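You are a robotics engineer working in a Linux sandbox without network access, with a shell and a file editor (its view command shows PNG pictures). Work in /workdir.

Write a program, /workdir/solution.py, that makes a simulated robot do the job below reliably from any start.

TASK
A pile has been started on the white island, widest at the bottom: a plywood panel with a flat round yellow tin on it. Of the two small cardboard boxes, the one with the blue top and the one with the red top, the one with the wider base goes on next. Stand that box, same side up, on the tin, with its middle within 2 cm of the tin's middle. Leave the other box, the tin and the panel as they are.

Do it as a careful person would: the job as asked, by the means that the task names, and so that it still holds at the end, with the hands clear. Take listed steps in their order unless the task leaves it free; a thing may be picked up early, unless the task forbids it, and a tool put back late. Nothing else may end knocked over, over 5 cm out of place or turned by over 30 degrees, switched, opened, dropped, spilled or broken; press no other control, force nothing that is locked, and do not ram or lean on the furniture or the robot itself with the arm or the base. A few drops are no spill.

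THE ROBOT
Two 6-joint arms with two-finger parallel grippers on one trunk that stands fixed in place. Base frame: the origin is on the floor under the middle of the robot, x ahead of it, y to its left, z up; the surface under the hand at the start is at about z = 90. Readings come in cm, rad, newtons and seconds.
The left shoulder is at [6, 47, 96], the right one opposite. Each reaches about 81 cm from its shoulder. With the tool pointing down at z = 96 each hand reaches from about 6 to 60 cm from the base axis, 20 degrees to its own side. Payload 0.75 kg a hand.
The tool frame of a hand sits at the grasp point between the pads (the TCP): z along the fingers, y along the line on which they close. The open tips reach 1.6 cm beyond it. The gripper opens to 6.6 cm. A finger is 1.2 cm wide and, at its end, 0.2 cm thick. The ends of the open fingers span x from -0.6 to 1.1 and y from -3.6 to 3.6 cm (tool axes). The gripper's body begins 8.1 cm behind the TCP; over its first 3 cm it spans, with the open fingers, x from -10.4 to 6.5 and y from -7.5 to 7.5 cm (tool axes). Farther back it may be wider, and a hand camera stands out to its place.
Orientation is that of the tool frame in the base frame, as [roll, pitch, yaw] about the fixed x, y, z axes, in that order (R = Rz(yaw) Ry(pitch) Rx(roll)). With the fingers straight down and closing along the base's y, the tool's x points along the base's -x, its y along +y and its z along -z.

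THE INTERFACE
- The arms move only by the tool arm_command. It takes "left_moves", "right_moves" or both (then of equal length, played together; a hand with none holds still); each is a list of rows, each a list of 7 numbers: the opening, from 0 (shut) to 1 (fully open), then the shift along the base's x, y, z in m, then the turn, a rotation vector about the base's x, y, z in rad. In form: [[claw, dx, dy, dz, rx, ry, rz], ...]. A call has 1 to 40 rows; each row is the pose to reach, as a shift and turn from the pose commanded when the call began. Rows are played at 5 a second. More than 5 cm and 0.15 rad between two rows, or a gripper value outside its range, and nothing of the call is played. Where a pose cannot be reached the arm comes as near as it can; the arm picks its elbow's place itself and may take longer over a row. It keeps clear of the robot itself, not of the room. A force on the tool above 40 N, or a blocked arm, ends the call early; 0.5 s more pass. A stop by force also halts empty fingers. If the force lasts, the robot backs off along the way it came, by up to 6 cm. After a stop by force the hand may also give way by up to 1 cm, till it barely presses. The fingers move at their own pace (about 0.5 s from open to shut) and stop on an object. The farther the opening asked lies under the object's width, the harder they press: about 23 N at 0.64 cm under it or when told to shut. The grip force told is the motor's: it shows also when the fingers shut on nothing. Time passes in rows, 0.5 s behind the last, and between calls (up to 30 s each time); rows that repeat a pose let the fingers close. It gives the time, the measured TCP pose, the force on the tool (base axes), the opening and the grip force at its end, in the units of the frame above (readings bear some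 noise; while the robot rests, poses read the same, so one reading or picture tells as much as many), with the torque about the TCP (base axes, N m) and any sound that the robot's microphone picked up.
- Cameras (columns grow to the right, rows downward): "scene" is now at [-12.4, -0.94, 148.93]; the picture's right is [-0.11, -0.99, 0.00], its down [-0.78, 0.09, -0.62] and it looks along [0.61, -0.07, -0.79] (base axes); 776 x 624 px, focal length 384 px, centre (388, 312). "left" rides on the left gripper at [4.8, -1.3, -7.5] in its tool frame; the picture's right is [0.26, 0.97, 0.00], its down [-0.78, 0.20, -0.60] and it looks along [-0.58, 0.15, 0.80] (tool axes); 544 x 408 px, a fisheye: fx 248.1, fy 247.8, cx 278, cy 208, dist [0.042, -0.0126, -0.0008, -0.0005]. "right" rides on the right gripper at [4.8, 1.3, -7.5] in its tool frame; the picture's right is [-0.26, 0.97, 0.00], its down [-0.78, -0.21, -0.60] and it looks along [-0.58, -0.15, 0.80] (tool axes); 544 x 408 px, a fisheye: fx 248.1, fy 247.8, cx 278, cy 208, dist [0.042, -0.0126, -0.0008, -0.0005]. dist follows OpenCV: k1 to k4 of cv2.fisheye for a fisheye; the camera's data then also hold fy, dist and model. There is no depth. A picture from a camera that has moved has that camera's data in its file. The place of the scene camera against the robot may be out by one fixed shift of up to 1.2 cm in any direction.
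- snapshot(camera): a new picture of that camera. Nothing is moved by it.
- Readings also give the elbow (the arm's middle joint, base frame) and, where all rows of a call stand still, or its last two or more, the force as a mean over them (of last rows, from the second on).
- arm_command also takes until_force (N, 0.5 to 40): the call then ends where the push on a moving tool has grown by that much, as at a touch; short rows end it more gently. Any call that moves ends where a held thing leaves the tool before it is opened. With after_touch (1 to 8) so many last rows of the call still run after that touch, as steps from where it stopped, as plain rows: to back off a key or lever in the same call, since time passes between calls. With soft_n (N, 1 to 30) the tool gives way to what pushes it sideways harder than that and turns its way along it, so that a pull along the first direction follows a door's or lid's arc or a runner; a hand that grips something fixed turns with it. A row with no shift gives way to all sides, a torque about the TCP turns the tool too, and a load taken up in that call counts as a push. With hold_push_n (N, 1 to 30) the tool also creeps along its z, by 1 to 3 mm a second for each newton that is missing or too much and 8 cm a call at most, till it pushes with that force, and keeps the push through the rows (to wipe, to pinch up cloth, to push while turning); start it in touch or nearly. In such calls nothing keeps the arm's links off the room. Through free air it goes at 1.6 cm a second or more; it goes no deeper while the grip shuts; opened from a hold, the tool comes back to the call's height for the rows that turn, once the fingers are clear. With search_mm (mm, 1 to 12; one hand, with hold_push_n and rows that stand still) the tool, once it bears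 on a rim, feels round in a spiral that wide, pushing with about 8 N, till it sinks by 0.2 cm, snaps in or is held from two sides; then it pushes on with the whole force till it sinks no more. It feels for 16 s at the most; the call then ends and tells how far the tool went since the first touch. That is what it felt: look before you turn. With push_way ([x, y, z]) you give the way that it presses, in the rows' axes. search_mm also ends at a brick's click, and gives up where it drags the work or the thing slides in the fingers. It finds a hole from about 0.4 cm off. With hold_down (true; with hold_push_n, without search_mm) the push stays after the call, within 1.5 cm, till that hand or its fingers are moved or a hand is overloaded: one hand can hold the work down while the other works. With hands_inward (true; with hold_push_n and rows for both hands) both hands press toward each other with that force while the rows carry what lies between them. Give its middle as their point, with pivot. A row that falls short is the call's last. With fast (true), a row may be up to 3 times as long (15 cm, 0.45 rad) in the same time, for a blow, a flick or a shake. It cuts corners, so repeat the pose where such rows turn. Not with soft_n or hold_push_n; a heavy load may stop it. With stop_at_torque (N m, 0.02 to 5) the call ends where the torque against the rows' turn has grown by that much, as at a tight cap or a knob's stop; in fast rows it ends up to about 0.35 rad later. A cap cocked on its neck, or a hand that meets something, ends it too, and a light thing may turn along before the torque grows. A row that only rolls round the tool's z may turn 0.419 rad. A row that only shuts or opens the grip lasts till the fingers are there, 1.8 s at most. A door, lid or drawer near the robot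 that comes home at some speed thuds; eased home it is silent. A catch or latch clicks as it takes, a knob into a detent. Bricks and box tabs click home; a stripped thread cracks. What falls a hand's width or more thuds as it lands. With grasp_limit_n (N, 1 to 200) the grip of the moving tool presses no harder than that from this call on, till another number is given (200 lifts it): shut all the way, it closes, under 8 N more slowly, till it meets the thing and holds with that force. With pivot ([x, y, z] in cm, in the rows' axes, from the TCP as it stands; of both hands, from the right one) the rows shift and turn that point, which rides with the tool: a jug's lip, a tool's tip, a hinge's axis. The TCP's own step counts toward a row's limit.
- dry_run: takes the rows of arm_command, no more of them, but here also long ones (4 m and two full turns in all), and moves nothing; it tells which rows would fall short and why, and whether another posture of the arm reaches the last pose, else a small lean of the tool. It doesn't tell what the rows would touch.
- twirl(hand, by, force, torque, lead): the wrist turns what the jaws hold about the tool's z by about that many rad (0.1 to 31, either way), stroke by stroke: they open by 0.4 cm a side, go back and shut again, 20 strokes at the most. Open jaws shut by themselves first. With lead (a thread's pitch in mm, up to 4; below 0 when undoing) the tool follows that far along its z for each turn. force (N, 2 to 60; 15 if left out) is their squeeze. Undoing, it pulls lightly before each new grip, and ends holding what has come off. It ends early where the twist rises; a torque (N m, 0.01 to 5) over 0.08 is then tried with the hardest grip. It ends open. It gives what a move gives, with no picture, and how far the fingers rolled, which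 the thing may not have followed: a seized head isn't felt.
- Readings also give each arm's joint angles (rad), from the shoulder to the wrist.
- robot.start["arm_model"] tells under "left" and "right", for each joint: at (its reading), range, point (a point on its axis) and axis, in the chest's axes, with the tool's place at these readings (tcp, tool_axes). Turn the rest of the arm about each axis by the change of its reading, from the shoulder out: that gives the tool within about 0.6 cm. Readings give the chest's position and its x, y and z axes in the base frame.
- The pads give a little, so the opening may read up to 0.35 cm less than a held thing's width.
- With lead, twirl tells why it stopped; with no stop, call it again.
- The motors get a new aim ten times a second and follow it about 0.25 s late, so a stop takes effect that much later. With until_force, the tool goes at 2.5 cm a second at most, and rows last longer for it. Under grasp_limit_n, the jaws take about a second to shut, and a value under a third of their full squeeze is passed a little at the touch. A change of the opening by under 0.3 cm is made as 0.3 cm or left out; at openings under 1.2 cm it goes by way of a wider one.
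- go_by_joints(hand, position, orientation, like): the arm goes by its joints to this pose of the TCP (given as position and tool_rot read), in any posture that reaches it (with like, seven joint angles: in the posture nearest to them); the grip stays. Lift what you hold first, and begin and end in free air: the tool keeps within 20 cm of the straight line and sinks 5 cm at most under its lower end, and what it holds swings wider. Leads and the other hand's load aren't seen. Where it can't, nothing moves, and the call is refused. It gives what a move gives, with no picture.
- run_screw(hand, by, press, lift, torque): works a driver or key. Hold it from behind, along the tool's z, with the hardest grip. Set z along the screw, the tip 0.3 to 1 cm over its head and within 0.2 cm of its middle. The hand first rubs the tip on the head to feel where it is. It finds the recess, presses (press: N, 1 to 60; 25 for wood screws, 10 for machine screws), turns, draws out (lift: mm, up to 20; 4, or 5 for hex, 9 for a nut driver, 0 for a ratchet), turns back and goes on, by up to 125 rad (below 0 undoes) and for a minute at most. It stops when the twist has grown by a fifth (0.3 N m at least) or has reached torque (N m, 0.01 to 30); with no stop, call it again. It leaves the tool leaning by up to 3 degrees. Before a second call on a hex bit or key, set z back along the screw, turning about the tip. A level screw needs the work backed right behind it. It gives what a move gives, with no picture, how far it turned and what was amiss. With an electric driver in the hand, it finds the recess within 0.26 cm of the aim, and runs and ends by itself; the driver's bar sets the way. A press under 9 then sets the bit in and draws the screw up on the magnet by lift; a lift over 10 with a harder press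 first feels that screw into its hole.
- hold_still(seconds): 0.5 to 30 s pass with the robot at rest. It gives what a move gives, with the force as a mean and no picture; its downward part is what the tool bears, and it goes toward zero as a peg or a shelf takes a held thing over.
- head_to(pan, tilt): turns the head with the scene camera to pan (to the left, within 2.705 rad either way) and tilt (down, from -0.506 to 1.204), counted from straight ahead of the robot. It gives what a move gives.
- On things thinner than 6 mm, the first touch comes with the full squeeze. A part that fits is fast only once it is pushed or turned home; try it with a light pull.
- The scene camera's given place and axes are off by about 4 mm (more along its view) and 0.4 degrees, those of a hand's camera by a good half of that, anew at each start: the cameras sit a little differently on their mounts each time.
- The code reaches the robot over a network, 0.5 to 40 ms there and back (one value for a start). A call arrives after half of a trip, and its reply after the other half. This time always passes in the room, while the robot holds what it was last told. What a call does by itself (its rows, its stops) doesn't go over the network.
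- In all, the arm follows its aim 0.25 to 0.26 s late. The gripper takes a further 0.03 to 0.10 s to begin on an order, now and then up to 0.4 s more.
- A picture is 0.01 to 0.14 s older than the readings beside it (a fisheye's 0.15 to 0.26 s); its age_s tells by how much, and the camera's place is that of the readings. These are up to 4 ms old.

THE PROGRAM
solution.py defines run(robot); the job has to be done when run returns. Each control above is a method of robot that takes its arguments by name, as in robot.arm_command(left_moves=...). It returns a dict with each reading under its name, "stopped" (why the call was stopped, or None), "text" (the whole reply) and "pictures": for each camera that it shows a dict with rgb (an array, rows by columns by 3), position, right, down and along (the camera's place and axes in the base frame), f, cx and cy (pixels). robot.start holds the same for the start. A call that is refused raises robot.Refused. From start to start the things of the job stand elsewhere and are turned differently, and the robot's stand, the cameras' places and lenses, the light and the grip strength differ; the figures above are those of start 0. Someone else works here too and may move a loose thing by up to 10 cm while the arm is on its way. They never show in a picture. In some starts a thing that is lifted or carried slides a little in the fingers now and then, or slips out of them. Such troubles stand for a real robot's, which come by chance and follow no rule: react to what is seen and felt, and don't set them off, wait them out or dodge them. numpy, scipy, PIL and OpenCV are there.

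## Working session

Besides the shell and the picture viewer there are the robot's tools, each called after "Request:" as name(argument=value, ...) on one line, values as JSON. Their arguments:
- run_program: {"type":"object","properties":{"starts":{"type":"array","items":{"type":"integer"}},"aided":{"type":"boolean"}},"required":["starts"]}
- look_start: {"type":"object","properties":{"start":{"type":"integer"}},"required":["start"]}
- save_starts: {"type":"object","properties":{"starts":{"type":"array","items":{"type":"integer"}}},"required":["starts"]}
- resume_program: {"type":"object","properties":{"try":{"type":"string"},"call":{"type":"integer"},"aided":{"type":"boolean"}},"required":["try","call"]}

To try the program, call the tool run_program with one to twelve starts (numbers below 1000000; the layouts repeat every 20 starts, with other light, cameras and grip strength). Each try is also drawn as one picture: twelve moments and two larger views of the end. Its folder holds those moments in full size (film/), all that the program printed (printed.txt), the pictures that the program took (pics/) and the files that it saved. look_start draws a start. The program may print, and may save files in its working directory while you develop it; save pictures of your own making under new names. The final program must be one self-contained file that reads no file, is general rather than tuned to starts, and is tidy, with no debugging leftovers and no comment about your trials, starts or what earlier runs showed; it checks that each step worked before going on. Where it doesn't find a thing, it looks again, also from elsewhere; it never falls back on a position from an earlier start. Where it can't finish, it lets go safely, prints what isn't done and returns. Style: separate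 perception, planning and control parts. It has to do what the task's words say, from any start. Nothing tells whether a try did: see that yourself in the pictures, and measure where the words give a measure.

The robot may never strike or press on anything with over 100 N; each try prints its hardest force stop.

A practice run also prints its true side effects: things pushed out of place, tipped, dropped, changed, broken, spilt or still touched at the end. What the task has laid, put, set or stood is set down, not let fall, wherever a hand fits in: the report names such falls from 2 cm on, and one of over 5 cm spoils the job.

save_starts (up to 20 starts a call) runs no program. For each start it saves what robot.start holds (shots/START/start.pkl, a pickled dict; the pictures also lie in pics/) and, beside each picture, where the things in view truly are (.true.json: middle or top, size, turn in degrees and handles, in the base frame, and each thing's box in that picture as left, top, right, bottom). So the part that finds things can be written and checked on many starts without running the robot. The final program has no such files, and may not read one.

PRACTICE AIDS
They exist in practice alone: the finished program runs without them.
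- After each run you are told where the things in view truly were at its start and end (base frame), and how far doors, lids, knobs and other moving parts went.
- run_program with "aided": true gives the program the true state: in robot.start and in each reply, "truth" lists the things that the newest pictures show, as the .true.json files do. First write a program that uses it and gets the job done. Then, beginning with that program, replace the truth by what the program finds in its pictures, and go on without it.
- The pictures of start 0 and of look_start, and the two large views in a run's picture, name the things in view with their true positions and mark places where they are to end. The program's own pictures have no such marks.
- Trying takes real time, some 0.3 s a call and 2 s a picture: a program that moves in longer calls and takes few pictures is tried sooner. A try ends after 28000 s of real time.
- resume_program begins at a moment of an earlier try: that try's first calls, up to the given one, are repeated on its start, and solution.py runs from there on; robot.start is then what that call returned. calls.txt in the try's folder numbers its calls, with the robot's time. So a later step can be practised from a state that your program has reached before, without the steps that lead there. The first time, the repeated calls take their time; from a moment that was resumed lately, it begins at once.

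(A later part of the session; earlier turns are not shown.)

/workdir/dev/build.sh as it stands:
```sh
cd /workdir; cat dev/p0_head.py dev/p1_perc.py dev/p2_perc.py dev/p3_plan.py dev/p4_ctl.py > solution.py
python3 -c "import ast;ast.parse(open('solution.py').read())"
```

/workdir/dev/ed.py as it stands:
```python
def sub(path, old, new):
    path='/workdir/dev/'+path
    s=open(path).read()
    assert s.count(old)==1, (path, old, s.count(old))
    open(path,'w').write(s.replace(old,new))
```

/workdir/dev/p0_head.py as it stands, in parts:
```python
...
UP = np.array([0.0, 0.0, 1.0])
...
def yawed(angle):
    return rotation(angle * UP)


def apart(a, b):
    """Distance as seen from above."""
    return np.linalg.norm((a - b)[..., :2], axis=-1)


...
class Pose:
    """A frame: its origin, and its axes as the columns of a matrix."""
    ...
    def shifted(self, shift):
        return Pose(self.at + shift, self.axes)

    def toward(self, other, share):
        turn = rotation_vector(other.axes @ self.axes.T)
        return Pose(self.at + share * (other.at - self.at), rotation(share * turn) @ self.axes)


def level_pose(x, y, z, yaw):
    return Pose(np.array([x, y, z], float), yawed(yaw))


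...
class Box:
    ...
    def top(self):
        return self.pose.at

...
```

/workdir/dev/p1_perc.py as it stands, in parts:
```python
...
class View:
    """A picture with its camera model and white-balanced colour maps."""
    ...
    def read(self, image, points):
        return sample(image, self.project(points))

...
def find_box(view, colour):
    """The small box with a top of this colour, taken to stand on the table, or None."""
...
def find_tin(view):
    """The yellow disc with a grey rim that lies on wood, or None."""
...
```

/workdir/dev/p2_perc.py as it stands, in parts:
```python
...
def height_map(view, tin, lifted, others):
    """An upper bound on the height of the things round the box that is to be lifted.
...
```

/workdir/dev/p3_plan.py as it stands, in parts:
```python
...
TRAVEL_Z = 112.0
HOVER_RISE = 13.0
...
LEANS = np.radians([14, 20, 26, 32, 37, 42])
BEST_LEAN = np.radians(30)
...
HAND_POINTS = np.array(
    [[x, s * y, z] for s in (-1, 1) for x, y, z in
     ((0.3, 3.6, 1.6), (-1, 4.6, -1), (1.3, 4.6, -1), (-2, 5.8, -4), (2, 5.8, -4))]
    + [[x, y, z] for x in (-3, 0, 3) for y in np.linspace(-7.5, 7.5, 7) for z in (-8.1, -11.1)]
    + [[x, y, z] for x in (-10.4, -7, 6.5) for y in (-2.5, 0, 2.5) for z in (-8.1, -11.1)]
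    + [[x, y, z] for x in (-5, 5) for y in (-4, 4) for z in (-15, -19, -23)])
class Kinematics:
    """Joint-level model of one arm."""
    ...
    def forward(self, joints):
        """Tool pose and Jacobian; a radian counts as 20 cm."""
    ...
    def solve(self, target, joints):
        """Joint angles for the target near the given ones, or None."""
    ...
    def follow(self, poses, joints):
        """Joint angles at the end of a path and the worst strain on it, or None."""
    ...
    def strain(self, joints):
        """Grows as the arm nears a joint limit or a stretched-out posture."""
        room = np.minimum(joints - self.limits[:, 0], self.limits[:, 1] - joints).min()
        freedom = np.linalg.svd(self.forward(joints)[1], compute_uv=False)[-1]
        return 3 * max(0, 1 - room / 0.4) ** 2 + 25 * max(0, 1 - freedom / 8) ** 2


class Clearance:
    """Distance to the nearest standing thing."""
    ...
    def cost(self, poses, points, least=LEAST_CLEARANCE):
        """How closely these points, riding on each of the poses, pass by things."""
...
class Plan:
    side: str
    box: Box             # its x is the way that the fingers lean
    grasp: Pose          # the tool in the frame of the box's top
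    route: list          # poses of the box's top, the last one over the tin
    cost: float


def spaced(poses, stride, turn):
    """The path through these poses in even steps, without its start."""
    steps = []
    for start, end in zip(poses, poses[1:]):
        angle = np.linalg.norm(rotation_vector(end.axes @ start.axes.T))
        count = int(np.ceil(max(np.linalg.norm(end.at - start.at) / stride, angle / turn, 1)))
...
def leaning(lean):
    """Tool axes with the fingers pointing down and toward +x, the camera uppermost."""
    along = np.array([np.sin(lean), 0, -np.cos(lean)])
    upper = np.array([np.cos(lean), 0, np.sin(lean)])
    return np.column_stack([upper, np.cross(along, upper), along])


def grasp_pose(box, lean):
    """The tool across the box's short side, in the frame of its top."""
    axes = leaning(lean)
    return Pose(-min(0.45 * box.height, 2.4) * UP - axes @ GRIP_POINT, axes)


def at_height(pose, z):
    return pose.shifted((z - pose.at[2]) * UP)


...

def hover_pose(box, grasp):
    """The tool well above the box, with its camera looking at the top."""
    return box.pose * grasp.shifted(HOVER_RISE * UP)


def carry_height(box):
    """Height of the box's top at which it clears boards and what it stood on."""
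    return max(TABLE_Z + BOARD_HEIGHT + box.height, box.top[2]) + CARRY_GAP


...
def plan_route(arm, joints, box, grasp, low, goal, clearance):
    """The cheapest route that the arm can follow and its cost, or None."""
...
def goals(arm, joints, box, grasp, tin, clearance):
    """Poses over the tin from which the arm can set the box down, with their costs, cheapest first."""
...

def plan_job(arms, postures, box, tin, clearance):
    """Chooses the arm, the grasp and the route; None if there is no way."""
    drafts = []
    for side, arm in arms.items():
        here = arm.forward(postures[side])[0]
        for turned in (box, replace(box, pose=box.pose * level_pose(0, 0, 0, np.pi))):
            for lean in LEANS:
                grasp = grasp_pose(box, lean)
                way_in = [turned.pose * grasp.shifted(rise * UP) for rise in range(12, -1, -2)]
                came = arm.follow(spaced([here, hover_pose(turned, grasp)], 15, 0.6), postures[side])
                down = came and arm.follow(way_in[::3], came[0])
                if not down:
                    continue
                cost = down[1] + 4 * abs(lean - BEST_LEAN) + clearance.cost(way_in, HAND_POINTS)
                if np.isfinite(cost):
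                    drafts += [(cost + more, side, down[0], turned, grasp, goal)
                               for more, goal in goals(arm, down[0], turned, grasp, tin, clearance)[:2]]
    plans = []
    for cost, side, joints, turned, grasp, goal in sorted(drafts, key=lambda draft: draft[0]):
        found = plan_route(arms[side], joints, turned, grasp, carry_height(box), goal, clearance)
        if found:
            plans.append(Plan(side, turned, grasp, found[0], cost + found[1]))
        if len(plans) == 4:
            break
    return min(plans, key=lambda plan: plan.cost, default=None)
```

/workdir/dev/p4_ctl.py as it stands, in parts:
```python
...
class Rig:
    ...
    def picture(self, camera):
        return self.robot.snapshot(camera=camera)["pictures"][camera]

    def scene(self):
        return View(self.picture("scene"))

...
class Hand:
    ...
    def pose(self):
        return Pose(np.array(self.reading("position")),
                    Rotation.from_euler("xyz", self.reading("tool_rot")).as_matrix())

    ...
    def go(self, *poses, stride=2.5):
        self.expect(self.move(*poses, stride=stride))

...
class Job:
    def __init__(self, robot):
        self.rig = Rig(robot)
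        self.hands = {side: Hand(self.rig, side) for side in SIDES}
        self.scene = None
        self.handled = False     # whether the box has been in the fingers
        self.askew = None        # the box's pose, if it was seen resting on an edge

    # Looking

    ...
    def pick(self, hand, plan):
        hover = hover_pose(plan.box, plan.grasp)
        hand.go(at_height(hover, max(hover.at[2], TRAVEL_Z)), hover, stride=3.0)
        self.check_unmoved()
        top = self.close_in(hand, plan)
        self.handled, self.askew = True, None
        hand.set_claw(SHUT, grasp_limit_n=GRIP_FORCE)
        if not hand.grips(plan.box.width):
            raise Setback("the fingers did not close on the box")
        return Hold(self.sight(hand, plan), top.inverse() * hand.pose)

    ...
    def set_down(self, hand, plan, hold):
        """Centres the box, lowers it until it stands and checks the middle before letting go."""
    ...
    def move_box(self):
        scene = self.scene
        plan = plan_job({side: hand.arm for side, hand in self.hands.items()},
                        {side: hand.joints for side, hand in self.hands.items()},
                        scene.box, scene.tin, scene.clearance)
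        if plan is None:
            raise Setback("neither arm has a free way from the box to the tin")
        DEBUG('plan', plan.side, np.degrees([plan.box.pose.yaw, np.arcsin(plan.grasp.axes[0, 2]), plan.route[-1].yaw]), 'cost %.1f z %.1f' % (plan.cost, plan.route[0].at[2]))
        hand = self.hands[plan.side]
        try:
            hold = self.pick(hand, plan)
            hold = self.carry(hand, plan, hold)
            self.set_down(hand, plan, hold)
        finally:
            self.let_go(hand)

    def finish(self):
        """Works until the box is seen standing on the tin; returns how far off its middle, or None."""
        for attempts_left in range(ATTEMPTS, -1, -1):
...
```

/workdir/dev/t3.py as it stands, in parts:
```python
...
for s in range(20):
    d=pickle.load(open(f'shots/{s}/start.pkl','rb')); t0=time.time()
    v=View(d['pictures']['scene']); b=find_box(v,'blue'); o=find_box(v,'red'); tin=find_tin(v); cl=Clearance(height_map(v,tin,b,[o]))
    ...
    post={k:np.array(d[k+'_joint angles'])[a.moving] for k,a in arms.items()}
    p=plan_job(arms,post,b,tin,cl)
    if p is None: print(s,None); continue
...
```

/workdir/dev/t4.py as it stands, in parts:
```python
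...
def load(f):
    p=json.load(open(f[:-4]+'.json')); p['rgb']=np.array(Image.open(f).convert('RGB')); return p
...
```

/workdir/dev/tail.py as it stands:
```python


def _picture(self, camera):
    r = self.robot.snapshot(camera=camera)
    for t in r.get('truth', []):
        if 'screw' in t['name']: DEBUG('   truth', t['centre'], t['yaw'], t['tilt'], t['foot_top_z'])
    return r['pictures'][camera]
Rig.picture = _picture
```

```bash
cd /workdir; cat > dev/t8.py <<'E'
import pickle,json,time,sys
exec(''.join(open(f'dev/{n}.py').read() for n in ('p0_head','p1_perc','p2_perc','p3_plan')))
np.set_printoptions(precision=2,suppress=True,linewidth=170)
d=pickle.load(open(f'shots/2/start.pkl','rb'))
chest=Pose(np.array(d['chest position']),np.array(d['chest axes']).T)
a=Kinematics(d['arm_model']['left'],chest)
q=np.array(d['left_joint angles'])[a.moving]
print(a.limits)
q=a.solve(Pose(np.array([20,35,117.]),yawed(np.pi)@leaning(0)),q); print(q)
b=Box('blue',level_pose(21.5,5.95,94.9,np.radians(108.2)),8.5,6,4.9,None)
g=grasp_pose(b,np.radians(14)); h=hover_pose(b,g); print(h.at)
here=a.forward(q)[0]
for p in spaced([here,at_height(h,112),h],3,.11):
    q2=a.solve(p,q); print(p.at,q2, q2 is not None and a.strain(q2))
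    if q2 is None: break
    q=q2
E
python3 dev/t8.py
```

```text
[[-3.05  3.05]
 [-1.82  1.22]
 [ 0.03  3.11]
 [-3.05  3.05]
 [-1.83  2.2 ]
 [-3.05  3.05]]
[ 0.71 -0.5   1.67  0.    1.97  0.71]
[ 21.68   5.42 106.79]
[ 20.14  32.54 116.58] [ 0.79 -0.44  1.64  0.    1.96  0.69] 0.5033695889872626
[ 20.28  30.07 116.16] [ 0.86 -0.37  1.6   0.01  1.95  0.66] 0.44957461647613217
[ 20.42  27.61 115.75] [ 0.92 -0.3   1.55  0.01  1.95  0.61] 0.4222432629231929
[ 20.56  25.14 115.33] [ 0.97 -0.22  1.5   0.01  1.95  0.56] 0.4247858529359162
[ 20.7   22.67 114.91] [ 1.02 -0.14  1.43  0.02  1.96  0.5 ] 0.4626439025204797
[ 20.84  20.21 114.5 ] [ 1.06 -0.06  1.36  0.02  1.97  0.44] 0.5457743586259303
[ 20.98  17.74 114.08] [1.09 0.03 1.27 0.02 1.99 0.36] 0.6917589572176701
[ 21.12  15.28 113.67] [1.12 0.13 1.16 0.01 2.02 0.29] 0.9309128178415471
[ 21.26  12.81 113.25] [1.15 0.23 1.04 0.01 2.06 0.21] 1.342929214303346
[ 21.4   10.35 112.83] [1.17 0.34 0.89 0.01 2.12 0.13] 2.8324217651578483
[ 21.54   7.88 112.42] None False
```

```bash
cd /workdir/dev; cat ed.py; python3 - <<'E'
from ed import sub
sub('p3_plan.py','''def hover_pose(box, grasp):
    """The tool well above the box, with its camera looking at the top."""
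    return box.pose * grasp.shifted(HOVER_RISE * UP)
''','''def approach(here, box, grasp):
    """The tool's way at travel height to well above the box, where its camera looks at the top."""
    hover = box.pose * grasp.shifted(HOVER_RISE * UP)
    return [at_height(here.toward(hover, 0.85), max(hover.at[2], TRAVEL_Z)), hover]
''')
sub('p3_plan.py','''def plan_job(arms, postures, box, tin, clearance):
    """Chooses the arm, the grasp and the route; None if there is no way."""
''','''def plan_job(arms, postures, box, tin, clearance, failed):
    """Chooses the arm, the grasp and the route, shunning failed plans; None if there is no way."""
''')
sub('p3_plan.py','''            for lean in LEANS:
                grasp = grasp_pose(box, lean)
                way_in = [turned.pose * grasp.shifted(rise * UP) for rise in range(12, -1, -2)]
                came = arm.follow(spaced([here, hover_pose(turned, grasp)], 15, 0.6), postures[side])
''','''            failures = sum(plan.side == side and apart(plan.box.top, box.top) < 2
                           and plan.box.pose.axes[:, 0] @ turned.pose.axes[:, 0] > 0 for plan in failed)
            for lean in LEANS:
                grasp = grasp_pose(box, lean)
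                way_in = [turned.pose * grasp.shifted(rise * UP) for rise in range(12, -1, -2)]
                came = arm.follow(spaced([here, *approach(here, turned, grasp)], 10, 0.5), postures[side])
''')
sub('p3_plan.py','''                cost = down[1] + 4 * abs(lean - BEST_LEAN) + clearance.cost(way_in, HAND_POINTS)
''','''                cost = (0.3 * came[1] + down[1] + 4 * abs(lean - BEST_LEAN) + 2 * failures ** 2
                        + clearance.cost(way_in, HAND_POINTS))
''')
sub('p4_ctl.py','''        hover = hover_pose(plan.box, plan.grasp)
        hand.go(at_height(hover, max(hover.at[2], TRAVEL_Z)), hover, stride=3.0)
''','''        hand.go(*approach(hand.pose, plan.box, plan.grasp), stride=3.0)
''')
sub('p4_ctl.py','''                        scene.box, scene.tin, scene.clearance)
        if plan is None:''','''                        scene.box, scene.tin, scene.clearance, self.failed)
        if plan is None:''')
sub('p4_ctl.py','''            self.set_down(hand, plan, hold)
        finally:
''','''            self.set_down(hand, plan, hold)
        except Setback:
            self.failed.append(plan)
            raise
        finally:
''')
sub('p4_ctl.py','''        self.askew = None        # the box's pose, if it was seen resting on an edge
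''','''        self.askew = None        # the box's pose, if it was seen resting on an edge
        self.failed = []         # plans that met a setback
''')
E
cd /workdir; sed -i 's/p=plan_job(arms,post,b,tin,cl)/post={k:a.solve(Pose(np.array([20,35*(1 if k=="left" else -1),117.]),yawed(np.pi)@leaning(0)),post[k]) for k,a in arms.items()}; p=plan_job(arms,post,b,tin,cl,[])/' dev/t3.py; python3 dev/t3.py
```

```text
def sub(path, old, new):
    path='/workdir/dev/'+path
    s=open(path).read()
    assert s.count(old)==1, (path, old, s.count(old))
    open(path,'w').write(s.replace(old,new))
0 right head 135 lean 32 end 90 cost 3.2 [1.15 0.44 1.27 0.27 0.92 2.62] sv 7.4 gap 8.2 4.8 z 98.8 14 1.4s
1 right head 135 lean 32 end 90 cost 3.7 [1.06 0.39 1.36 0.33 0.92 2.49] sv 7.6 gap 12.8 6.1 z 98.8 17 1.6s
2 right head 135 lean 42 end 90 cost 5.5 [1.19 0.59 1.1  0.36 0.79 2.6 ] sv 6.3 gap 7.5 5.6 z 98.7 16 1.6s
3 right head 135 lean 37 end 90 cost 5.8 [1.12 0.55 1.13 0.34 0.9  2.55] sv 6.6 gap 6.7 4.9 z 98.9 20 1.7s
4 right head 135 lean 32 end 90 cost 3.5 [1.17 0.46 1.25 0.27 0.94 2.63] sv 7.3 gap 5.7 5.7 z 99.0 15 1.4s
5 right head 135 lean 37 end 90 cost 9.8 [1.03 0.56 1.12 0.4  0.94 2.43] sv 6.6 gap 1.2 1.2 z 98.9 17 1.5s
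6 right head 135 lean 32 end 90 cost 3.8 [1.17 0.46 1.24 0.26 0.93 2.64] sv 7.3 gap 10.0 5.0 z 98.8 17 1.6s
7 right head 135 lean 37 end 90 cost 3.9 [1.02 0.51 1.19 0.41 0.91 2.42] sv 6.9 gap 3.9 3.9 z 99.0 13 1.4s
8 right head 135 lean 32 end 90 cost 18.9 [1.2  0.72 0.8  0.21 1.1  2.73] sv 4.8 gap 2.1 2.1 z 98.8 15 1.3s
9 right head 135 lean 42 end 90 cost 5.5 [1.19 0.61 1.07 0.36 0.8  2.6 ] sv 6.2 gap 7.2 6.3 z 98.9 15 1.6s
10 right head 135 lean 32 end 105 cost 3.0 [1.03 0.43 1.29 0.46 1.06 2.18] sv 7.5 gap 9.8 6.3 z 98.8 14 1.4s
11 right head 135 lean 42 end 90 cost 5.7 [1.01 0.53 1.2  0.51 0.83 2.34] sv 6.6 gap 8.1 4.7 z 98.8 19 1.6s
12 right head 135 lean 32 end 90 cost 3.8 [1.14 0.45 1.26 0.28 0.93 2.6 ] sv 7.3 gap 7.9 5.9 z 98.8 17 1.6s
13 right head 136 lean 37 end 91 cost 5.7 [1.03 0.51 1.21 0.42 0.9  2.41] sv 6.9 gap 3.4 3.4 z 98.6 23 1.7s
14 right head -44 lean 26 end 36 cost 10.2 [ 1.37  0.58  1.02 -0.32  1.23 -2.33] sv 6.1 gap 5.7 4.0 z 98.7 27 1.6s
15 right head 135 lean 37 end 90 cost 4.6 [1.03 0.53 1.15 0.4  0.92 2.44] sv 6.7 gap 5.8 5.6 z 98.9 16 1.4s
16 right head 135 lean 32 end 90 cost 5.7 [1.16 0.44 1.27 0.27 0.93 2.62] sv 7.4 gap 3.5 3.5 z 99.0 23 1.4s
17 right head 135 lean 37 end 90 cost 3.5 [1.02 0.52 1.17 0.41 0.92 2.42] sv 6.8 gap 4.5 4.2 z 99.2 11 1.2s
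18 right head 135 lean 32 end 90 cost 3.0 [1.16 0.43 1.29 0.27 0.92 2.61] sv 7.4 gap 5.4 4.6 z 98.7 13 1.5s
19 right head 136 lean 42 end 91 cost 5.6 [1.11 0.54 1.18 0.44 0.79 2.46] sv 6.5 gap 8.2 4.0 z 98.9 19 1.6s
```

```bash
cd /workdir; cat > dev/t9.py <<'E'
import pickle,json,time,sys
from multiprocessing import Pool
exec(''.join(open(f'dev/{n}.py').read() for n in ('p0_head','p1_perc','p2_perc','p3_plan')))
np.set_printoptions(precision=1,suppress=True,linewidth=170)
def one(s):
    out=[]
    d=pickle.load(open(f'shots/{s}/start.pkl','rb'))
    v=View(d['pictures']['scene']); b0=find_box(v,'blue'); o=find_box(v,'red'); tin=find_tin(v); cl=Clearance(height_map(v,tin,b0,[o]))
    chest=Pose(np.array(d['chest position']),np.array(d['chest axes']).T)
    arms={k:Kinematics(d['arm_model'][k],chest) for k in ('left','right')}
    post={k:np.array(d[k+'_joint angles'])[a.moving] for k,a in arms.items()}
    post={k:a.solve(Pose(np.array([20,35*(1 if k=="left" else -1),117.]),yawed(np.pi)@leaning(0)),post[k]) for k,a in arms.items()}
    for yaw in (0,20,45,70,90,110,160):
        b=replace(b0,pose=level_pose(*b0.top,np.radians(yaw)))
        p=plan_job(arms,post,b,tin,cl,[])
        out.append('--none--' if p is None else '%s%4.0f c%2.0f'%(p.side[0],np.degrees(p.box.pose.yaw),p.cost))
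    p=plan_job({'left':arms['left']},post,b0,tin,cl,[])
    return f'{s:2d} {b0.top[:2]} {tin.top[:2]} '+' | '.join(out)+' || L '+('none' if p is None else '%4.0f c%2.0f'%(np.degrees(p.box.pose.yaw),p.cost))
with Pool(4) as P: print(*P.map(one,range(20)),sep='\n')
E
nproc; OMP_NUM_THREADS=1 python3 dev/t9.py
```

```text
2
 0 [ 15.6 -11.8] [25.4  8.3] r 180 c 4 | r-160 c 6 | l-135 c10 | l-110 c 9 | r  90 c 6 | r 110 c 4 | r 160 c 4 || L none
 1 [ 18.4 -22.5] [28.7  4.9] r 180 c 4 | r-160 c 6 | r-135 c23 | r  70 c10 | r  90 c 6 | r 110 c 4 | r 160 c 4 || L none
 2 [ 19.2 -10.9] [25.  15.3] r 180 c 9 | --none-- | l-135 c12 | l-110 c 6 | l -90 c 8 | r 110 c 7 | r 160 c 7 || L none
 3 [  6.8 -12.4] [28.  11.5] r 180 c 6 | r-160 c12 | l-135 c17 | --none-- | --none-- | r 110 c11 | r 160 c 6 || L none
 4 [ 12.5 -10.5] [25.   8.9] r 180 c 4 | r-160 c 6 | l-135 c 8 | l-110 c14 | r  90 c 7 | r 110 c 5 | r 160 c 4 || L none
 5 [14.2 -9.4] [32.2  9.3] r 180 c 9 | r-160 c29 | --none-- | --none-- | r  90 c14 | r 110 c10 | r 160 c 8 || L none
 6 [ 13.2 -16. ] [25.  9.] r 180 c 5 | r-160 c 7 | --none-- | l-110 c10 | r  90 c 8 | r 110 c 6 | r 160 c 4 || L none
 7 [20.2 -7.8] [31.8  8.3] r 180 c 6 | --none-- | l-135 c14 | l-110 c17 | r  90 c 8 | r 110 c 5 | r 160 c 5 || L none
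 8 [25.5 -7.6] [25.4 15.1] r   0 c 7 | --none-- | l-135 c16 | l-110 c 5 | l -90 c 6 | r 110 c 5 | r -20 c 7 || L none
 9 [18.6 -8.3] [25.4 15.5] r   0 c 7 | --none-- | l-135 c 6 | l-110 c 5 | l -90 c 5 | r 110 c 7 | r 160 c 7 || L none
10 [ 19.6 -16.5] [27.7  4.8] r 180 c 4 | r-160 c 5 | r-135 c16 | l-110 c18 | r  90 c 5 | r 110 c 3 | r 160 c 3 || L none
11 [ 14.2 -16.7] [32.7  9.6] r 180 c 7 | r-160 c14 | --none-- | l-110 c24 | r  90 c13 | r 110 c 8 | r 160 c 6 || L none
12 [ 20.9 -19.2] [25.9  8.2] r 180 c 6 | r-160 c 9 | --none-- | r  70 c10 | r  90 c 6 | r 110 c 4 | r 160 c 4 || L none
13 [ 33.2 -19.5] [31.4  8.3] --none-- | --none-- | --none-- | r  70 c 8 | r  90 c 4 | r 110 c 4 | r -20 c 8 || L none
14 [ 26.8 -17.3] [23.9  8.9] r   0 c 6 | --none-- | --none-- | r  70 c 7 | r  90 c 5 | r 110 c 4 | r -20 c 6 || L none
15 [ 18.2 -11.3] [31.7  9.1] r 180 c 6 | r-160 c21 | l-135 c18 | l-110 c19 | r  90 c 9 | r 110 c 6 | r 160 c 5 || L none
16 [  3.9 -12. ] [25.2  8.3] r   0 c 8 | r-160 c19 | l-135 c26 | --none-- | --none-- | r 110 c 9 | r 160 c 6 || L none
17 [27.5 -6.8] [32.1  8.5] r 180 c14 | --none-- | l-135 c18 | l-110 c 6 | r  90 c 5 | r 110 c 3 | r 160 c 5 || L none
18 [ 22.4 -12.6] [24.9  8.1] r   0 c 5 | r-160 c 8 | --none-- | r  70 c 9 | r  90 c 5 | r 110 c 3 | r -20 c 7 || L none
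19 [ 13. -13.] [28.2 12.4] r 180 c 6 | r-160 c13 | l-135 c11 | l-110 c10 | r  90 c13 | r 110 c 8 | r 160 c 6 || L none
```

```bash
cd /workdir; sed 's/^np.set_printoptions/LEANS=np.radians([0,7,14,20,26,32,37,42])\nnp.set_printoptions/; s/for yaw in (0,20,45,70,90,110,160)/for yaw in (0,20,45,70,90)/; s/%s%4.0f c%2.0f.%(p.side\[0\],np.degrees(p.box.pose.yaw),p.cost)/%s%4.0f l%2.0f c%2.0f'"'"'%(p.side[0],np.degrees(p.box.pose.yaw),np.degrees(np.arcsin(p.grasp.axes[0,2])),p.cost)/; s/Pool(4)/Pool(2)/' dev/t9.py > dev/t9b.py; OMP_NUM_THREADS=1 python3 dev/t9b.py
```

```text
 0 [ 15.6 -11.8] [25.4  8.3] r 180 l32 c 4 | r-160 l37 c 6 | l-135 l42 c10 | l-110 l32 c 9 | r  90 l26 c 6 || L none
 1 [ 18.4 -22.5] [28.7  4.9] r 180 l32 c 4 | r-160 l32 c 6 | r-135 l26 c23 | r  70 l20 c10 | r  90 l26 c 6 || L none
 2 [ 19.2 -10.9] [25.  15.3] r 180 l42 c 9 | --none-- | l-135 l42 c12 | l-110 l37 c 6 | l -90 l32 c 8 || L none
 3 [  6.8 -12.4] [28.  11.5] r 180 l42 c 6 | r-160 l42 c12 | l-135 l37 c17 | --none-- | --none-- || L none
 4 [ 12.5 -10.5] [25.   8.9] r 180 l32 c 4 | r-160 l37 c 6 | l-135 l42 c 8 | l-110 l26 c14 | r  90 l26 c 7 || L none
 5 [14.2 -9.4] [32.2  9.3] r 180 l42 c 9 | r-160 l37 c29 | --none-- | --none-- | r  90 l32 c14 || L none
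 6 [ 13.2 -16. ] [25.  9.] r 180 l32 c 5 | r-160 l37 c 7 | --none-- | l-110 l42 c10 | r  90 l26 c 8 || L none
 7 [20.2 -7.8] [31.8  8.3] r 180 l37 c 6 | --none-- | l-135 l37 c14 | l-110 l20 c17 | r  90 l32 c 8 || L none
 8 [25.5 -7.6] [25.4 15.1] r   0 l42 c 7 | --none-- | l-135 l42 c16 | l-110 l37 c 5 | l -90 l26 c 6 || L none
 9 [18.6 -8.3] [25.4 15.5] r   0 l42 c 7 | --none-- | l-135 l42 c 6 | l-110 l32 c 5 | l -90 l26 c 5 || L none
10 [ 19.6 -16.5] [27.7  4.8] r 180 l32 c 4 | r-160 l32 c 5 | r-135 l26 c16 | l-110 l42 c18 | r  90 l20 c 5 || L none
11 [ 14.2 -16.7] [32.7  9.6] r 180 l42 c 7 | r-160 l42 c14 | --none-- | l-110 l42 c24 | r  90 l32 c13 || L none
12 [ 20.9 -19.2] [25.9  8.2] r 180 l26 c 6 | r-160 l32 c 9 | --none-- | r  70 l26 c10 | r  90 l26 c 6 || L none
13 [ 33.2 -19.5] [31.4  8.3] --none-- | --none-- | --none-- | r  70 l32 c 8 | r  90 l32 c 4 || L none
14 [ 26.8 -17.3] [23.9  8.9] r   0 l32 c 6 | --none-- | --none-- | r  70 l26 c 7 | r  90 l26 c 5 || L none
15 [ 18.2 -11.3] [31.7  9.1] r 180 l42 c 6 | r-160 l32 c21 | l-135 l42 c18 | l-110 l26 c19 | r  90 l32 c 9 || L none
16 [  3.9 -12. ] [25.2  8.3] r   0 l32 c 8 | r-160 l37 c19 | l-135 l26 c26 | --none-- | --none-- || L none
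17 [27.5 -6.8] [32.1  8.5] r 180 l26 c14 | --none-- | l-135 l42 c18 | l-110 l32 c 6 | r  90 l32 c 5 || L none
18 [ 22.4 -12.6] [24.9  8.1] r   0 l32 c 5 | r-160 l26 c 8 | --none-- | r  70 l26 c 9 | r  90 l26 c 5 || L none
19 [ 13. -13.] [28.2 12.4] r 180 l42 c 6 | r-160 l42 c13 | l-135 l42 c11 | l-110 l32 c10 | r  90 l32 c13 || L none
```

```bash
cd /workdir/dev; python3 - <<'E'
from ed import sub
sub('p3_plan.py','''def approach(here, box, grasp):
    """The tool's way at travel height to well above the box, where its camera looks at the top."""
    hover = box.pose * grasp.shifted(HOVER_RISE * UP)
    return [at_height(here.toward(hover, 0.85), max(hover.at[2], TRAVEL_Z)), hover]
''','''def plan_approach(arm, joints, hover):
    """The tool's way at travel height to the hover pose, the joints there and the strain, or None.

    The wrist turns the long way round if the short way runs into its limit.
    """
    here = arm.forward(joints)[0]
    halfway, near = (at_height(here.toward(hover, share), max(hover.at[2], TRAVEL_Z)) for share in (0.45, 0.85))
    last_part = [Pose(near.at, hover.axes), hover]
    for way in (last_part, [Pose(halfway.at, yawed(np.pi) @ halfway.axes), *last_part]):
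        reached = arm.follow(spaced([here, *way], 10, 0.5), joints)
        if reached:
            return way, *reached
    return None
''')
sub('p3_plan.py','''    grasp: Pose          # the tool in the frame of the box's top
    route: list          # poses of the box's top, the last one over the tin
''','''    grasp: Pose          # the tool in the frame of the box's top
    approach: list       # poses of the tool, the last one well above the box
    route: list          # poses of the box's top, the last one over the tin
''')
s=open('p3_plan.py').read()
i=s.index('def plan_job(')
s=s[:i]+'''def drafts(side, arm, posture, box, tin, clearance):
    """Plans whose route is as yet only its goal, each with the joint angles at the grasp."""
    for lean in LEANS:
        grasp = grasp_pose(box, lean)
        way_in = [box.pose * grasp.shifted(rise * UP) for rise in np.linspace(HOVER_RISE, 0, 7)]
        came = plan_approach(arm, posture, way_in[0])
        down = came and arm.follow(way_in[::3], came[1])
        if not down:
            continue
        cost = 0.3 * came[2] + down[1] + 4 * abs(lean - BEST_LEAN) + clearance.cost(way_in, HAND_POINTS)
        if np.isfinite(cost):
            for more, goal in goals(arm, down[0], box, grasp, tin, clearance)[:2]:
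                yield Plan(side, box, grasp, came[0], [goal], cost + more), down[0]


def plan_job(arms, postures, box, tin, clearance, failed):
    """Chooses the arm, the grasp and the route, shunning failed plans; None if there is no way."""
    options = [option for side, arm in arms.items() for turn in (0, np.pi)
               for option in drafts(side, arm, postures[side],
                                    replace(box, pose=box.pose * level_pose(0, 0, 0, turn)), tin, clearance)]
    for plan, _ in options:
        plan.cost += 2 * sum(plan.resembles(other) for other in failed) ** 2
    plans = []
    for plan, joints in sorted(options, key=lambda option: option[0].cost):
        found = plan_route(arms[plan.side], joints, plan.box, plan.grasp, carry_height(box),
                           plan.route[-1], clearance)
        if found:
            plans.append(replace(plan, route=found[0], cost=plan.cost + found[1]))
        if len(plans) == 4:
            break
    return min(plans, key=lambda plan: plan.cost, default=None)

'''
open('p3_plan.py','w').write(s)
sub('p3_plan.py','''    cost: float

''','''    cost: float

    def resembles(self, other):
        """Whether both take the box from one place, with one arm and from one end."""
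        return (self.side == other.side and apart(self.box.top, other.box.top) < 2
                and np.cos(self.box.pose.yaw - other.box.pose.yaw) > 0)

''')
sub('p4_ctl.py','''hand.go(*approach(hand.pose, plan.box, plan.grasp), stride=3.0)''','''hand.go(*plan.approach, stride=3.0)''')
E
cd ..; OMP_NUM_THREADS=1 python3 dev/t9b.py;  python3 dev/t3.py
```

```text
 0 [ 15.6 -11.8] [25.4  8.3] r 180 l32 c 4 | r  20 l32 c 6 | r  45 l26 c 7 | l-110 l32 c10 | r  90 l26 c 6 || L none
 1 [ 18.4 -22.5] [28.7  4.9] r 180 l32 c 5 | r  20 l26 c 7 | r  45 l20 c 9 | r  70 l20 c10 | r  90 l26 c 6 || L none
 2 [ 19.2 -10.9] [25.  15.3] r   0 l37 c 9 | r  20 l42 c 8 | r  45 l37 c13 | l-110 l37 c 6 | l -90 l32 c 8 || L  -45 c11
 3 [  6.8 -12.4] [28.  11.5] r 180 l42 c 6 | r  20 l37 c 8 | r  45 l32 c 9 | r  70 l32 c13 | --none-- || L  -45 c24
 4 [ 12.5 -10.5] [25.   8.9] r 180 l32 c 4 | r-160 l32 c 7 | r  45 l32 c 7 | r  70 l26 c10 | r  90 l26 c 7 || L none
 5 [14.2 -9.4] [32.2  9.3] r 180 l42 c 9 | r  20 l37 c15 | r  45 l32 c12 | r  70 l37 c27 | r  90 l32 c14 || L  -45 c25
 6 [ 13.2 -16. ] [25.  9.] r 180 l32 c 5 | r  20 l32 c 6 | r  45 l26 c 8 | l-110 l42 c10 | r  90 l26 c 8 || L none
 7 [20.2 -7.8] [31.8  8.3] r 180 l37 c 6 | r  20 l26 c20 | r  45 l26 c12 | l-110 l26 c18 | r  90 l32 c 8 || L none
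 8 [25.5 -7.6] [25.4 15.1] r   0 l42 c 7 | r  20 l37 c 9 | r  45 l37 c13 | l-110 l37 c 6 | l -90 l26 c 6 || L  -45 c 7
 9 [18.6 -8.3] [25.4 15.5] r   0 l42 c 7 | r  20 l37 c 9 | l-135 l42 c 7 | l-110 l32 c 5 | l -90 l26 c 6 || L  -45 c11
10 [ 19.6 -16.5] [27.7  4.8] r 180 l32 c 4 | r  20 l26 c 5 | r  45 l20 c 7 | r  70 l37 c19 | r  90 l20 c 5 || L none
11 [ 14.2 -16.7] [32.7  9.6] r 180 l42 c 7 | r  20 l37 c 8 | r  45 l32 c11 | l-110 l42 c24 | r  90 l32 c13 || L none
12 [ 20.9 -19.2] [25.9  8.2] r 180 l26 c 6 | r  20 l32 c 7 | r  45 l26 c10 | r  70 l26 c10 | r  90 l26 c 6 || L none
13 [ 33.2 -19.5] [31.4  8.3] r   0 l32 c 8 | r  20 l32 c 9 | --none-- | r  70 l32 c 8 | r  90 l32 c 4 || L none
14 [ 26.8 -17.3] [23.9  8.9] r   0 l32 c 6 | r  20 l26 c 7 | r  45 l26 c10 | r  70 l26 c 7 | r  90 l26 c 5 || L none
15 [ 18.2 -11.3] [31.7  9.1] r 180 l42 c 6 | r  20 l37 c 7 | r  45 l32 c10 | l-110 l26 c21 | r  90 l32 c 9 || L none
16 [  3.9 -12. ] [25.2  8.3] r   0 l32 c 8 | r  20 l32 c 7 | r  45 l32 c 8 | r  70 l26 c 9 | --none-- || L none
17 [27.5 -6.8] [32.1  8.5] r   0 l20 c21 | r  20 l32 c 7 | r  45 l26 c 9 | l-110 l37 c 7 | r  90 l32 c 5 || L none
18 [ 22.4 -12.6] [24.9  8.1] r   0 l32 c 5 | r  20 l32 c 5 | r  45 l26 c 8 | r  70 l26 c 9 | r  90 l26 c 5 || L  -45 c17
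19 [ 13. -13.] [28.2 12.4] r 180 l42 c 6 | r  20 l37 c 8 | r  45 l32 c11 | l-110 l32 c10 | r  90 l32 c13 || L  -44 c21
0 right head 135 lean 32 end 90 cost 3.2 [1.15 0.44 1.27 0.27 0.92 2.62] sv 7.4 gap 8.2 4.8 z 98.8 14 1.5s
1 right head 135 lean 32 end 90 cost 3.7 [1.06 0.39 1.36 0.33 0.92 2.49] sv 7.6 gap 12.8 6.1 z 98.8 17 1.7s
2 right head 135 lean 42 end 90 cost 5.5 [1.19 0.59 1.1  0.36 0.79 2.6 ] sv 6.3 gap 7.5 5.6 z 98.7 16 1.7s
3 right head 135 lean 37 end 90 cost 5.8 [1.12 0.55 1.13 0.34 0.9  2.55] sv 6.6 gap 6.7 4.9 z 98.9 20 1.8s
4 right head 135 lean 32 end 90 cost 3.5 [1.17 0.46 1.25 0.27 0.94 2.63] sv 7.3 gap 5.7 5.7 z 99.0 15 1.4s
5 right head 135 lean 37 end 90 cost 9.8 [1.03 0.56 1.12 0.4  0.94 2.43] sv 6.6 gap 1.2 1.2 z 98.9 17 1.5s
6 right head 135 lean 32 end 90 cost 3.8 [1.17 0.46 1.24 0.26 0.93 2.64] sv 7.3 gap 10.0 5.0 z 98.8 17 1.5s
7 right head 135 lean 37 end 90 cost 3.9 [1.02 0.51 1.19 0.41 0.91 2.42] sv 6.9 gap 3.9 3.9 z 99.0 13 1.4sTraceback (most recent call last):
  File "/workdir/dev/t3.py", line 12, in <module>
    a=arms[p.side]; q=a.follow(spaced([a.forward(post[p.side])[0],p.box.pose*p.grasp]+[r*p.grasp for r in p.route],10,.4),post[p.side])[0]
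                      ~~~~~~~~~~~~~~~~~~~~~~~~~~~~~~~~~~~~~~~~~~~~~~~~~~~~~~~~~~~~~~~~~~~~~~~~~~~~~~~~~~~~~~~~~~~~~~~~~~~~~~~~~~~~~~~~~^^^
TypeError: 'NoneType' object is not subscriptable
```

```bash
cd /workdir; sed -i 's/\[a.forward(post\[p.side\])\[0\],p.box.pose\*p.grasp\]/[a.forward(post[p.side])[0],*p.approach,p.box.pose*p.grasp]/' dev/t3.py; python3 dev/t3.py | tail -12; sh dev/build.sh; cat dev/tail.py >> solution.py
```

```text
8 left head -45 lean 32 end -15 cost 7.5 [ 1.29 -0.13  2.05 -0.57  0.99 -1.85] sv 8.3 gap 6.1 4.0 z 98.8 15 1.8s
9 right head 135 lean 42 end 90 cost 5.5 [1.19 0.61 1.07 0.36 0.8  2.6 ] sv 6.2 gap 7.2 6.3 z 98.9 15 2.0s
10 right head 135 lean 32 end 105 cost 3.0 [1.03 0.43 1.29 0.46 1.06 2.18] sv 7.5 gap 9.8 6.3 z 98.8 14 1.8s
11 right head 135 lean 37 end 90 cost 5.8 [1.02 0.57 1.09 0.4  0.94 2.44] sv 6.5 gap 8.1 4.7 z 98.8 19 1.9s
12 right head 135 lean 32 end 90 cost 3.8 [1.14 0.45 1.26 0.28 0.93 2.6 ] sv 7.3 gap 7.9 5.9 z 98.8 17 2.0s
13 right head 136 lean 37 end 91 cost 5.7 [1.03 0.51 1.21 0.42 0.9  2.41] sv 6.9 gap 3.4 3.4 z 98.6 23 2.0s
14 right head -44 lean 26 end 36 cost 10.2 [ 1.37  0.58  1.02 -0.32  1.23 -2.33] sv 6.1 gap 5.7 4.0 z 98.7 27 2.0s
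15 right head 135 lean 37 end 90 cost 4.6 [1.03 0.53 1.15 0.4  0.92 2.44] sv 6.7 gap 5.8 5.6 z 98.9 16 1.7s
16 right head 135 lean 32 end 90 cost 5.7 [1.16 0.44 1.27 0.27 0.93 2.62] sv 7.4 gap 3.5 3.5 z 99.0 23 1.9s
17 right head 135 lean 37 end 90 cost 3.5 [1.02 0.52 1.17 0.41 0.92 2.42] sv 6.8 gap 4.5 4.2 z 99.2 11 1.6s
18 right head 135 lean 32 end 90 cost 3.0 [1.16 0.43 1.29 0.27 0.92 2.61] sv 7.4 gap 5.4 4.6 z 98.7 13 2.0s
19 right head 136 lean 42 end 91 cost 5.7 [1.11 0.54 1.18 0.44 0.79 2.46] sv 6.5 gap 8.2 4.0 z 98.9 19 2.2s
```

Request:
run_program(starts=[108,128,148,114,109,102], aided=true)

```text
start 108: the program ran to its end; ended at 60 s after 44 calls; force stops 0; side effects: none; picture: runs/012_start108/film.png
truly, at the start (base frame, cm): 16 mm screw box middle [24.7, -6.8, 92.5], turned -45.0 degrees; wax tin middle [24.7, 15.6, 92.2], turned -135.0 degrees; moisture meter switch middle [33.1, 28.9, 94.1], turned to 0.0 degrees (shut 0.0, open 90.0); staple gun lever middle [45.9, -14.0, 103.0], turned to -0.0 degrees (shut 0.0, open 22.0); plywood back middle [24.7, 15.6, 90.6], turned -43.0 degrees; moisture meter middle [35.9, 26.4, 91.4], turned -132.0 degrees; staple gun middle [44.9, -13.1, 95.5], turned -132.0 degrees; plywood cleat middle [37.8, 3.2, 90.9], turned -138.0 degrees; cover cap box middle [5.7, 7.1, 94.2], turned -135.0 degrees; clamp carton middle [51.1, 38.8, 95.5], turned -60.0 degrees; cordless drill middle [72.1, 7.0, 99.6], turned 41.0 degrees; drill trigger middle [72.8, 6.2, 101.8], slid to -0.0 (shut 0.0, open 1.2)
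truly, at the end (base frame, cm): 16 mm screw box middle [24.3, 15.3, 95.6], turned -16.0 degrees; wax tin middle [24.8, 15.5, 92.2], turned -135.0 degrees; moisture meter switch middle [33.1, 28.9, 94.1], turned to 0.0 degrees (shut 0.0, open 90.0); moisture meter middle [35.9, 26.4, 91.4], turned -132.0 degrees; plywood back middle [24.7, 15.6, 90.6], turned -43.0 degrees; staple gun lever middle [45.9, -14.0, 103.0], turned to -0.0 degrees (shut 0.0, open 22.0); clamp carton middle [51.1, 38.8, 95.5], turned -60.0 degrees; cover cap box middle [5.7, 7.1, 94.2], turned -135.0 degrees; staple gun middle [44.9, -13.1, 95.5], turned -132.0 degrees; plywood cleat middle [37.8, 3.2, 90.9], turned -138.0 degrees
truly, parts that move: moisture meter switch turns from 0 (shut) to 90 (open) degrees: 0 at the start, 0 to 0 on the way, 0 at the end; staple gun lever turns from 0 (shut) to 22 (open) degrees: -0 at the start, -0 to -0 on the way, -0 at the end; drill trigger slides from 0 (shut) to 12 (open) mm: -0 at the start, -0 to -0 on the way, -0 at the end
The blue box has the wider base: 8.5 x 6.0 cm against 7.1 x 4.5 cm.
Done: the box stands on the tin, 0.5 cm from its middle.

start 128: the program ran to its end; ended at 63 s after 45 calls; force stops 0; side effects: none; picture: runs/012_start128/film.png
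truly, at the start (base frame, cm): 16 mm screw box middle [24.8, -6.8, 92.5], turned -45.0 degrees; wax tin middle [24.7, 15.6, 92.2], turned -135.0 degrees; moisture meter switch middle [33.1, 28.9, 94.1], turned to 0.0 degrees (shut 0.0, open 90.0); staple gun lever middle [45.9, -13.9, 103.0], turned to -0.0 degrees (shut 0.0, open 22.0); plywood back middle [24.7, 15.6, 90.6], turned -43.0 degrees; moisture meter middle [35.9, 26.4, 91.4], turned -132.0 degrees; staple gun middle [44.9, -13.0, 95.5], turned -132.0 degrees; plywood cleat middle [37.8, 3.2, 90.9], turned -138.0 degrees; cover cap box middle [5.7, 7.1, 94.2], turned -135.0 degrees; clamp carton middle [51.1, 38.8, 95.5], turned -60.0 degrees; cordless drill middle [72.1, 7.0, 99.6], turned 41.0 degrees
truly, at the end (base frame, cm): 16 mm screw box middle [24.2, 15.1, 95.6], turned -14.0 degrees; wax tin middle [24.8, 15.6, 92.2], turned -135.0 degrees; moisture meter switch middle [33.1, 28.9, 94.1], turned to 0.0 degrees (shut 0.0, open 90.0); moisture meter middle [35.9, 26.4, 91.4], turned -132.0 degrees; plywood back middle [24.7, 15.6, 90.6], turned -43.0 degrees; staple gun lever middle [45.9, -13.9, 103.0], turned to -0.0 degrees (shut 0.0, open 22.0); clamp carton middle [51.1, 38.8, 95.5], turned -60.0 degrees; cover cap box middle [5.7, 7.1, 94.2], turned -135.0 degrees; staple gun middle [44.9, -13.0, 95.5], turned -132.0 degrees
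truly, parts that move: moisture meter switch turns from 0 (shut) to 90 (open) degrees: 0 at the start, 0 to 0 on the way, 0 at the end; staple gun lever turns from 0 (shut) to 22 (open) degrees: -0 at the start, -0 to -0 on the way, -0 at the end
The blue box has the wider base: 8.5 x 6.1 cm against 7.1 x 4.5 cm.
Done: the box stands on the tin, 0.6 cm from its middle.

start 148: the program ran to its end; ended at 62 s after 45 calls; force stops 0; side effects: none; picture: runs/012_start148/film.png
truly, at the start (base frame, cm): 16 mm screw box middle [24.7, -6.8, 92.5], turned -45.0 degrees; wax tin middle [24.7, 15.6, 92.2], turned -135.0 degrees; moisture meter switch middle [33.1, 28.9, 94.1], turned to 0.0 degrees (shut 0.0, open 90.0); moisture meter middle [35.9, 26.4, 91.4], turned -132.0 degrees; staple gun lever middle [45.9, -14.0, 103.0], turned to -0.0 degrees (shut 0.0, open 22.0); staple gun middle [44.9, -13.1, 95.5], turned -132.0 degrees; plywood cleat middle [37.8, 3.2, 90.9], turned -138.0 degrees; plywood back middle [24.7, 15.6, 90.6], turned -43.0 degrees; clamp carton middle [51.1, 38.8, 95.5], turned -60.0 degrees; cover cap box middle [5.7, 7.1, 94.2], turned -135.0 degrees; cordless drill middle [72.1, 7.0, 99.6], turned 41.0 degrees; drill trigger middle [72.8, 6.2, 101.8], slid to -0.0 (shut 0.0, open 1.2)
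truly, at the end (base frame, cm): 16 mm screw box middle [24.2, 15.2, 95.6], turned -15.0 degrees; wax tin middle [24.8, 15.6, 92.2], turned -135.0 degrees; moisture meter switch middle [33.1, 28.9, 94.1], turned to 0.0 degrees (shut 0.0, open 90.0); moisture meter middle [35.9, 26.4, 91.4], turned -132.0 degrees; plywood back middle [24.7, 15.6, 90.6], turned -43.0 degrees; staple gun lever middle [45.9, -14.0, 103.0], turned to -0.0 degrees (shut 0.0, open 22.0); clamp carton middle [51.1, 38.8, 95.5], turned -60.0 degrees; cover cap box middle [5.7, 7.1, 94.2], turned -135.0 degrees; staple gun middle [44.9, -13.1, 95.5], turned -132.0 degrees; plywood cleat middle [37.8, 3.2, 90.9], turned -138.0 degrees
truly, parts that move: moisture meter switch turns from 0 (shut) to 90 (open) degrees: 0 at the start, 0 to 0 on the way, 0 at the end; staple gun lever turns from 0 (shut) to 22 (open) degrees: -0 at the start, -0 to -0 on the way, -0 at the end; drill trigger slides from 0 (shut) to 12 (open) mm: -0 at the start, -0 to -0 on the way, -0 at the end
The blue box has the wider base: 8.6 x 6.1 cm against 7.2 x 4.6 cm.
Done: the box stands on the tin, 0.6 cm from its middle.

start 114: the program ran to its end; ended at 120 s after 86 calls; force stops 0; side effects: none; picture: runs/012_start114/film.png
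truly, at the start (base frame, cm): 16 mm screw box middle [27.5, -17.6, 92.5], turned -45.0 degrees; wax tin middle [24.7, 8.5, 92.2], turned -135.0 degrees; staple gun lever middle [45.9, -21.0, 103.0], turned to -0.0 degrees (shut 0.0, open 22.0); plywood back middle [24.7, 8.5, 90.6], turned -43.0 degrees; staple gun middle [44.9, -20.1, 95.5], turned -132.0 degrees; plywood cleat middle [37.8, -3.9, 90.9], turned -138.0 degrees; moisture meter switch middle [33.1, 21.8, 94.1], turned to 0.0 degrees (shut 0.0, open 90.0); moisture meter middle [35.9, 19.3, 91.4], turned -132.0 degrees; cover cap box middle [5.7, 0.0, 94.2], turned -135.0 degrees; clamp carton middle [51.1, 31.8, 95.5], turned -60.0 degrees; oak rail middle [64.0, -39.2, 90.9], turned -47.0 degrees; cordless drill middle [72.1, 0.0, 99.6], turned 41.0 degrees
truly, at the end (base frame, cm): 16 mm screw box middle [24.4, 7.7, 95.6], turned 32.0 degrees; wax tin middle [24.8, 8.5, 92.2], turned -135.0 degrees; moisture meter switch middle [33.1, 21.8, 94.1], turned to 0.0 degrees (shut 0.0, open 90.0); staple gun lever middle [46.1, -21.3, 103.0], turned to -0.0 degrees (shut 0.0, open 22.0); moisture meter middle [35.9, 19.3, 91.4], turned -132.0 degrees; staple gun middle [45.2, -20.3, 95.5], turned -136.0 degrees; plywood back middle [24.8, 8.5, 90.6], turned -43.0 degrees; clamp carton middle [51.1, 31.8, 95.5], turned -60.0 degrees; cover cap box middle [5.7, 0.0, 94.2], turned -135.0 degrees
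truly, parts that move: staple gun lever turns from 0 (shut) to 22 (open) degrees: -0 at the start, -0 to -0 on the way, -0 at the end; moisture meter switch turns from 0 (shut) to 90 (open) degrees: 0 at the start, 0 to 0 on the way, 0 at the end; drill trigger slides from 0 (shut) to 12 (open) mm: -0 at the start, -0 to -0 on the way, -0 at the end
The blue box has the wider base: 8.5 x 6.1 cm against 7.1 x 4.6 cm.
Setback: the box is not where it was seen.
Setback: the box slipped out of the fingers.
Done: the box stands on the tin, 0.9 cm from its middle.

start 109: the program ran to its end; ended at 117 s after 99 calls; force stops 0; side effects: none; picture: runs/012_start109/film.png
truly, at the start (base frame, cm): 16 mm screw box middle [18.2, -7.9, 92.5], turned -45.0 degrees; wax tin middle [24.7, 15.6, 92.2], turned -135.0 degrees; moisture meter switch middle [33.1, 28.9, 94.1], turned to 0.0 degrees (shut 0.0, open 90.0); plywood back middle [24.7, 15.6, 90.6], turned -43.0 degrees; moisture meter middle [35.9, 26.4, 91.4], turned -132.0 degrees; staple gun lever middle [45.9, -14.0, 103.0], turned to -0.0 degrees (shut 0.0, open 22.0); plywood cleat middle [37.8, 3.2, 90.9], turned -138.0 degrees; staple gun middle [44.9, -13.1, 95.5], turned -132.0 degrees; cover cap box middle [5.7, 7.1, 94.2], turned -135.0 degrees; clamp carton middle [51.1, 38.8, 95.5], turned -60.0 degrees
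truly, at the end (base frame, cm): 16 mm screw box middle [24.7, 16.0, 95.6], turned -90.0 degrees; wax tin middle [24.8, 15.7, 92.2], turned -135.0 degrees; moisture meter switch middle [33.1, 28.9, 94.1], turned to 0.0 degrees (shut 0.0, open 90.0); moisture meter middle [35.9, 26.4, 91.4], turned -132.0 degrees; plywood back middle [24.8, 15.6, 90.6], turned -43.0 degrees; staple gun lever middle [45.9, -14.0, 103.0], turned to -0.0 degrees (shut 0.0, open 22.0); clamp carton middle [51.1, 38.8, 95.5], turned -60.0 degrees; cover cap box middle [5.7, 7.1, 94.2], turned -135.0 degrees; staple gun middle [44.9, -13.1, 95.5], turned -132.0 degrees
truly, parts that move: moisture meter switch turns from 0 (shut) to 90 (open) degrees: 0 at the start, 0 to 0 on the way, 0 at the end; staple gun lever turns from 0 (shut) to 22 (open) degrees: -0 at the start, -0 to -0 on the way, -0 at the end
The blue box has the wider base: 8.5 x 6.0 cm against 7.1 x 4.6 cm.
Setback: the box slipped out of the fingers.
Setback: the box slipped out of the fingers.
Done: the box stands on the tin, 0.4 cm from its middle.

start 102: the program ran to its end; ended at 51 s after 42 calls; force stops 0; side effects: none; picture: runs/012_start102/film.png
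truly, at the start (base frame, cm): 16 mm screw box middle [18.8, -10.3, 92.5], turned -45.0 degrees; wax tin middle [24.7, 15.6, 92.2], turned -135.0 degrees; moisture meter switch middle [33.1, 28.9, 94.1], turned to 0.0 degrees (shut 0.0, open 90.0); plywood back middle [24.7, 15.6, 90.6], turned -43.0 degrees; staple gun lever middle [45.9, -14.0, 103.0], turned to -0.0 degrees (shut 0.0, open 22.0); moisture meter middle [35.9, 26.4, 91.4], turned -132.0 degrees; staple gun middle [44.9, -13.1, 95.5], turned -132.0 degrees; plywood cleat middle [37.8, 3.2, 90.9], turned -138.0 degrees; cover cap box middle [5.7, 7.1, 94.2], turned -135.0 degrees; clamp carton middle [51.1, 38.8, 95.5], turned -60.0 degrees; cordless drill middle [72.1, 7.0, 99.6], turned 41.0 degrees
truly, at the end (base frame, cm): 16 mm screw box middle [24.8, 15.7, 95.6], turned -92.0 degrees; wax tin middle [24.8, 15.6, 92.2], turned -135.0 degrees; moisture meter switch middle [33.1, 28.9, 94.1], turned to 0.0 degrees (shut 0.0, open 90.0); moisture meter middle [35.9, 26.4, 91.4], turned -132.0 degrees; plywood back middle [24.7, 15.6, 90.6], turned -43.0 degrees; staple gun lever middle [45.9, -14.0, 103.0], turned to -0.0 degrees (shut 0.0, open 22.0); clamp carton middle [51.1, 38.8, 95.5], turned -60.0 degrees; cover cap box middle [5.7, 7.1, 94.2], turned -135.0 degrees; staple gun middle [44.9, -13.1, 95.5], turned -132.0 degrees; plywood cleat middle [37.8, 3.2, 90.9], turned -138.0 degrees
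truly, parts that move: moisture meter switch turns from 0 (shut) to 90 (open) degrees: 0 at the start, 0 to 0 on the way, 0 at the end; staple gun lever turns from 0 (shut) to 22 (open) degrees: -0 at the start, -0 to -0 on the way, -0 at the end
The blue box has the wider base: 8.4 x 6.0 cm against 7.1 x 4.5 cm.
Done: the box stands on the tin, 0.1 cm from its middle.
```

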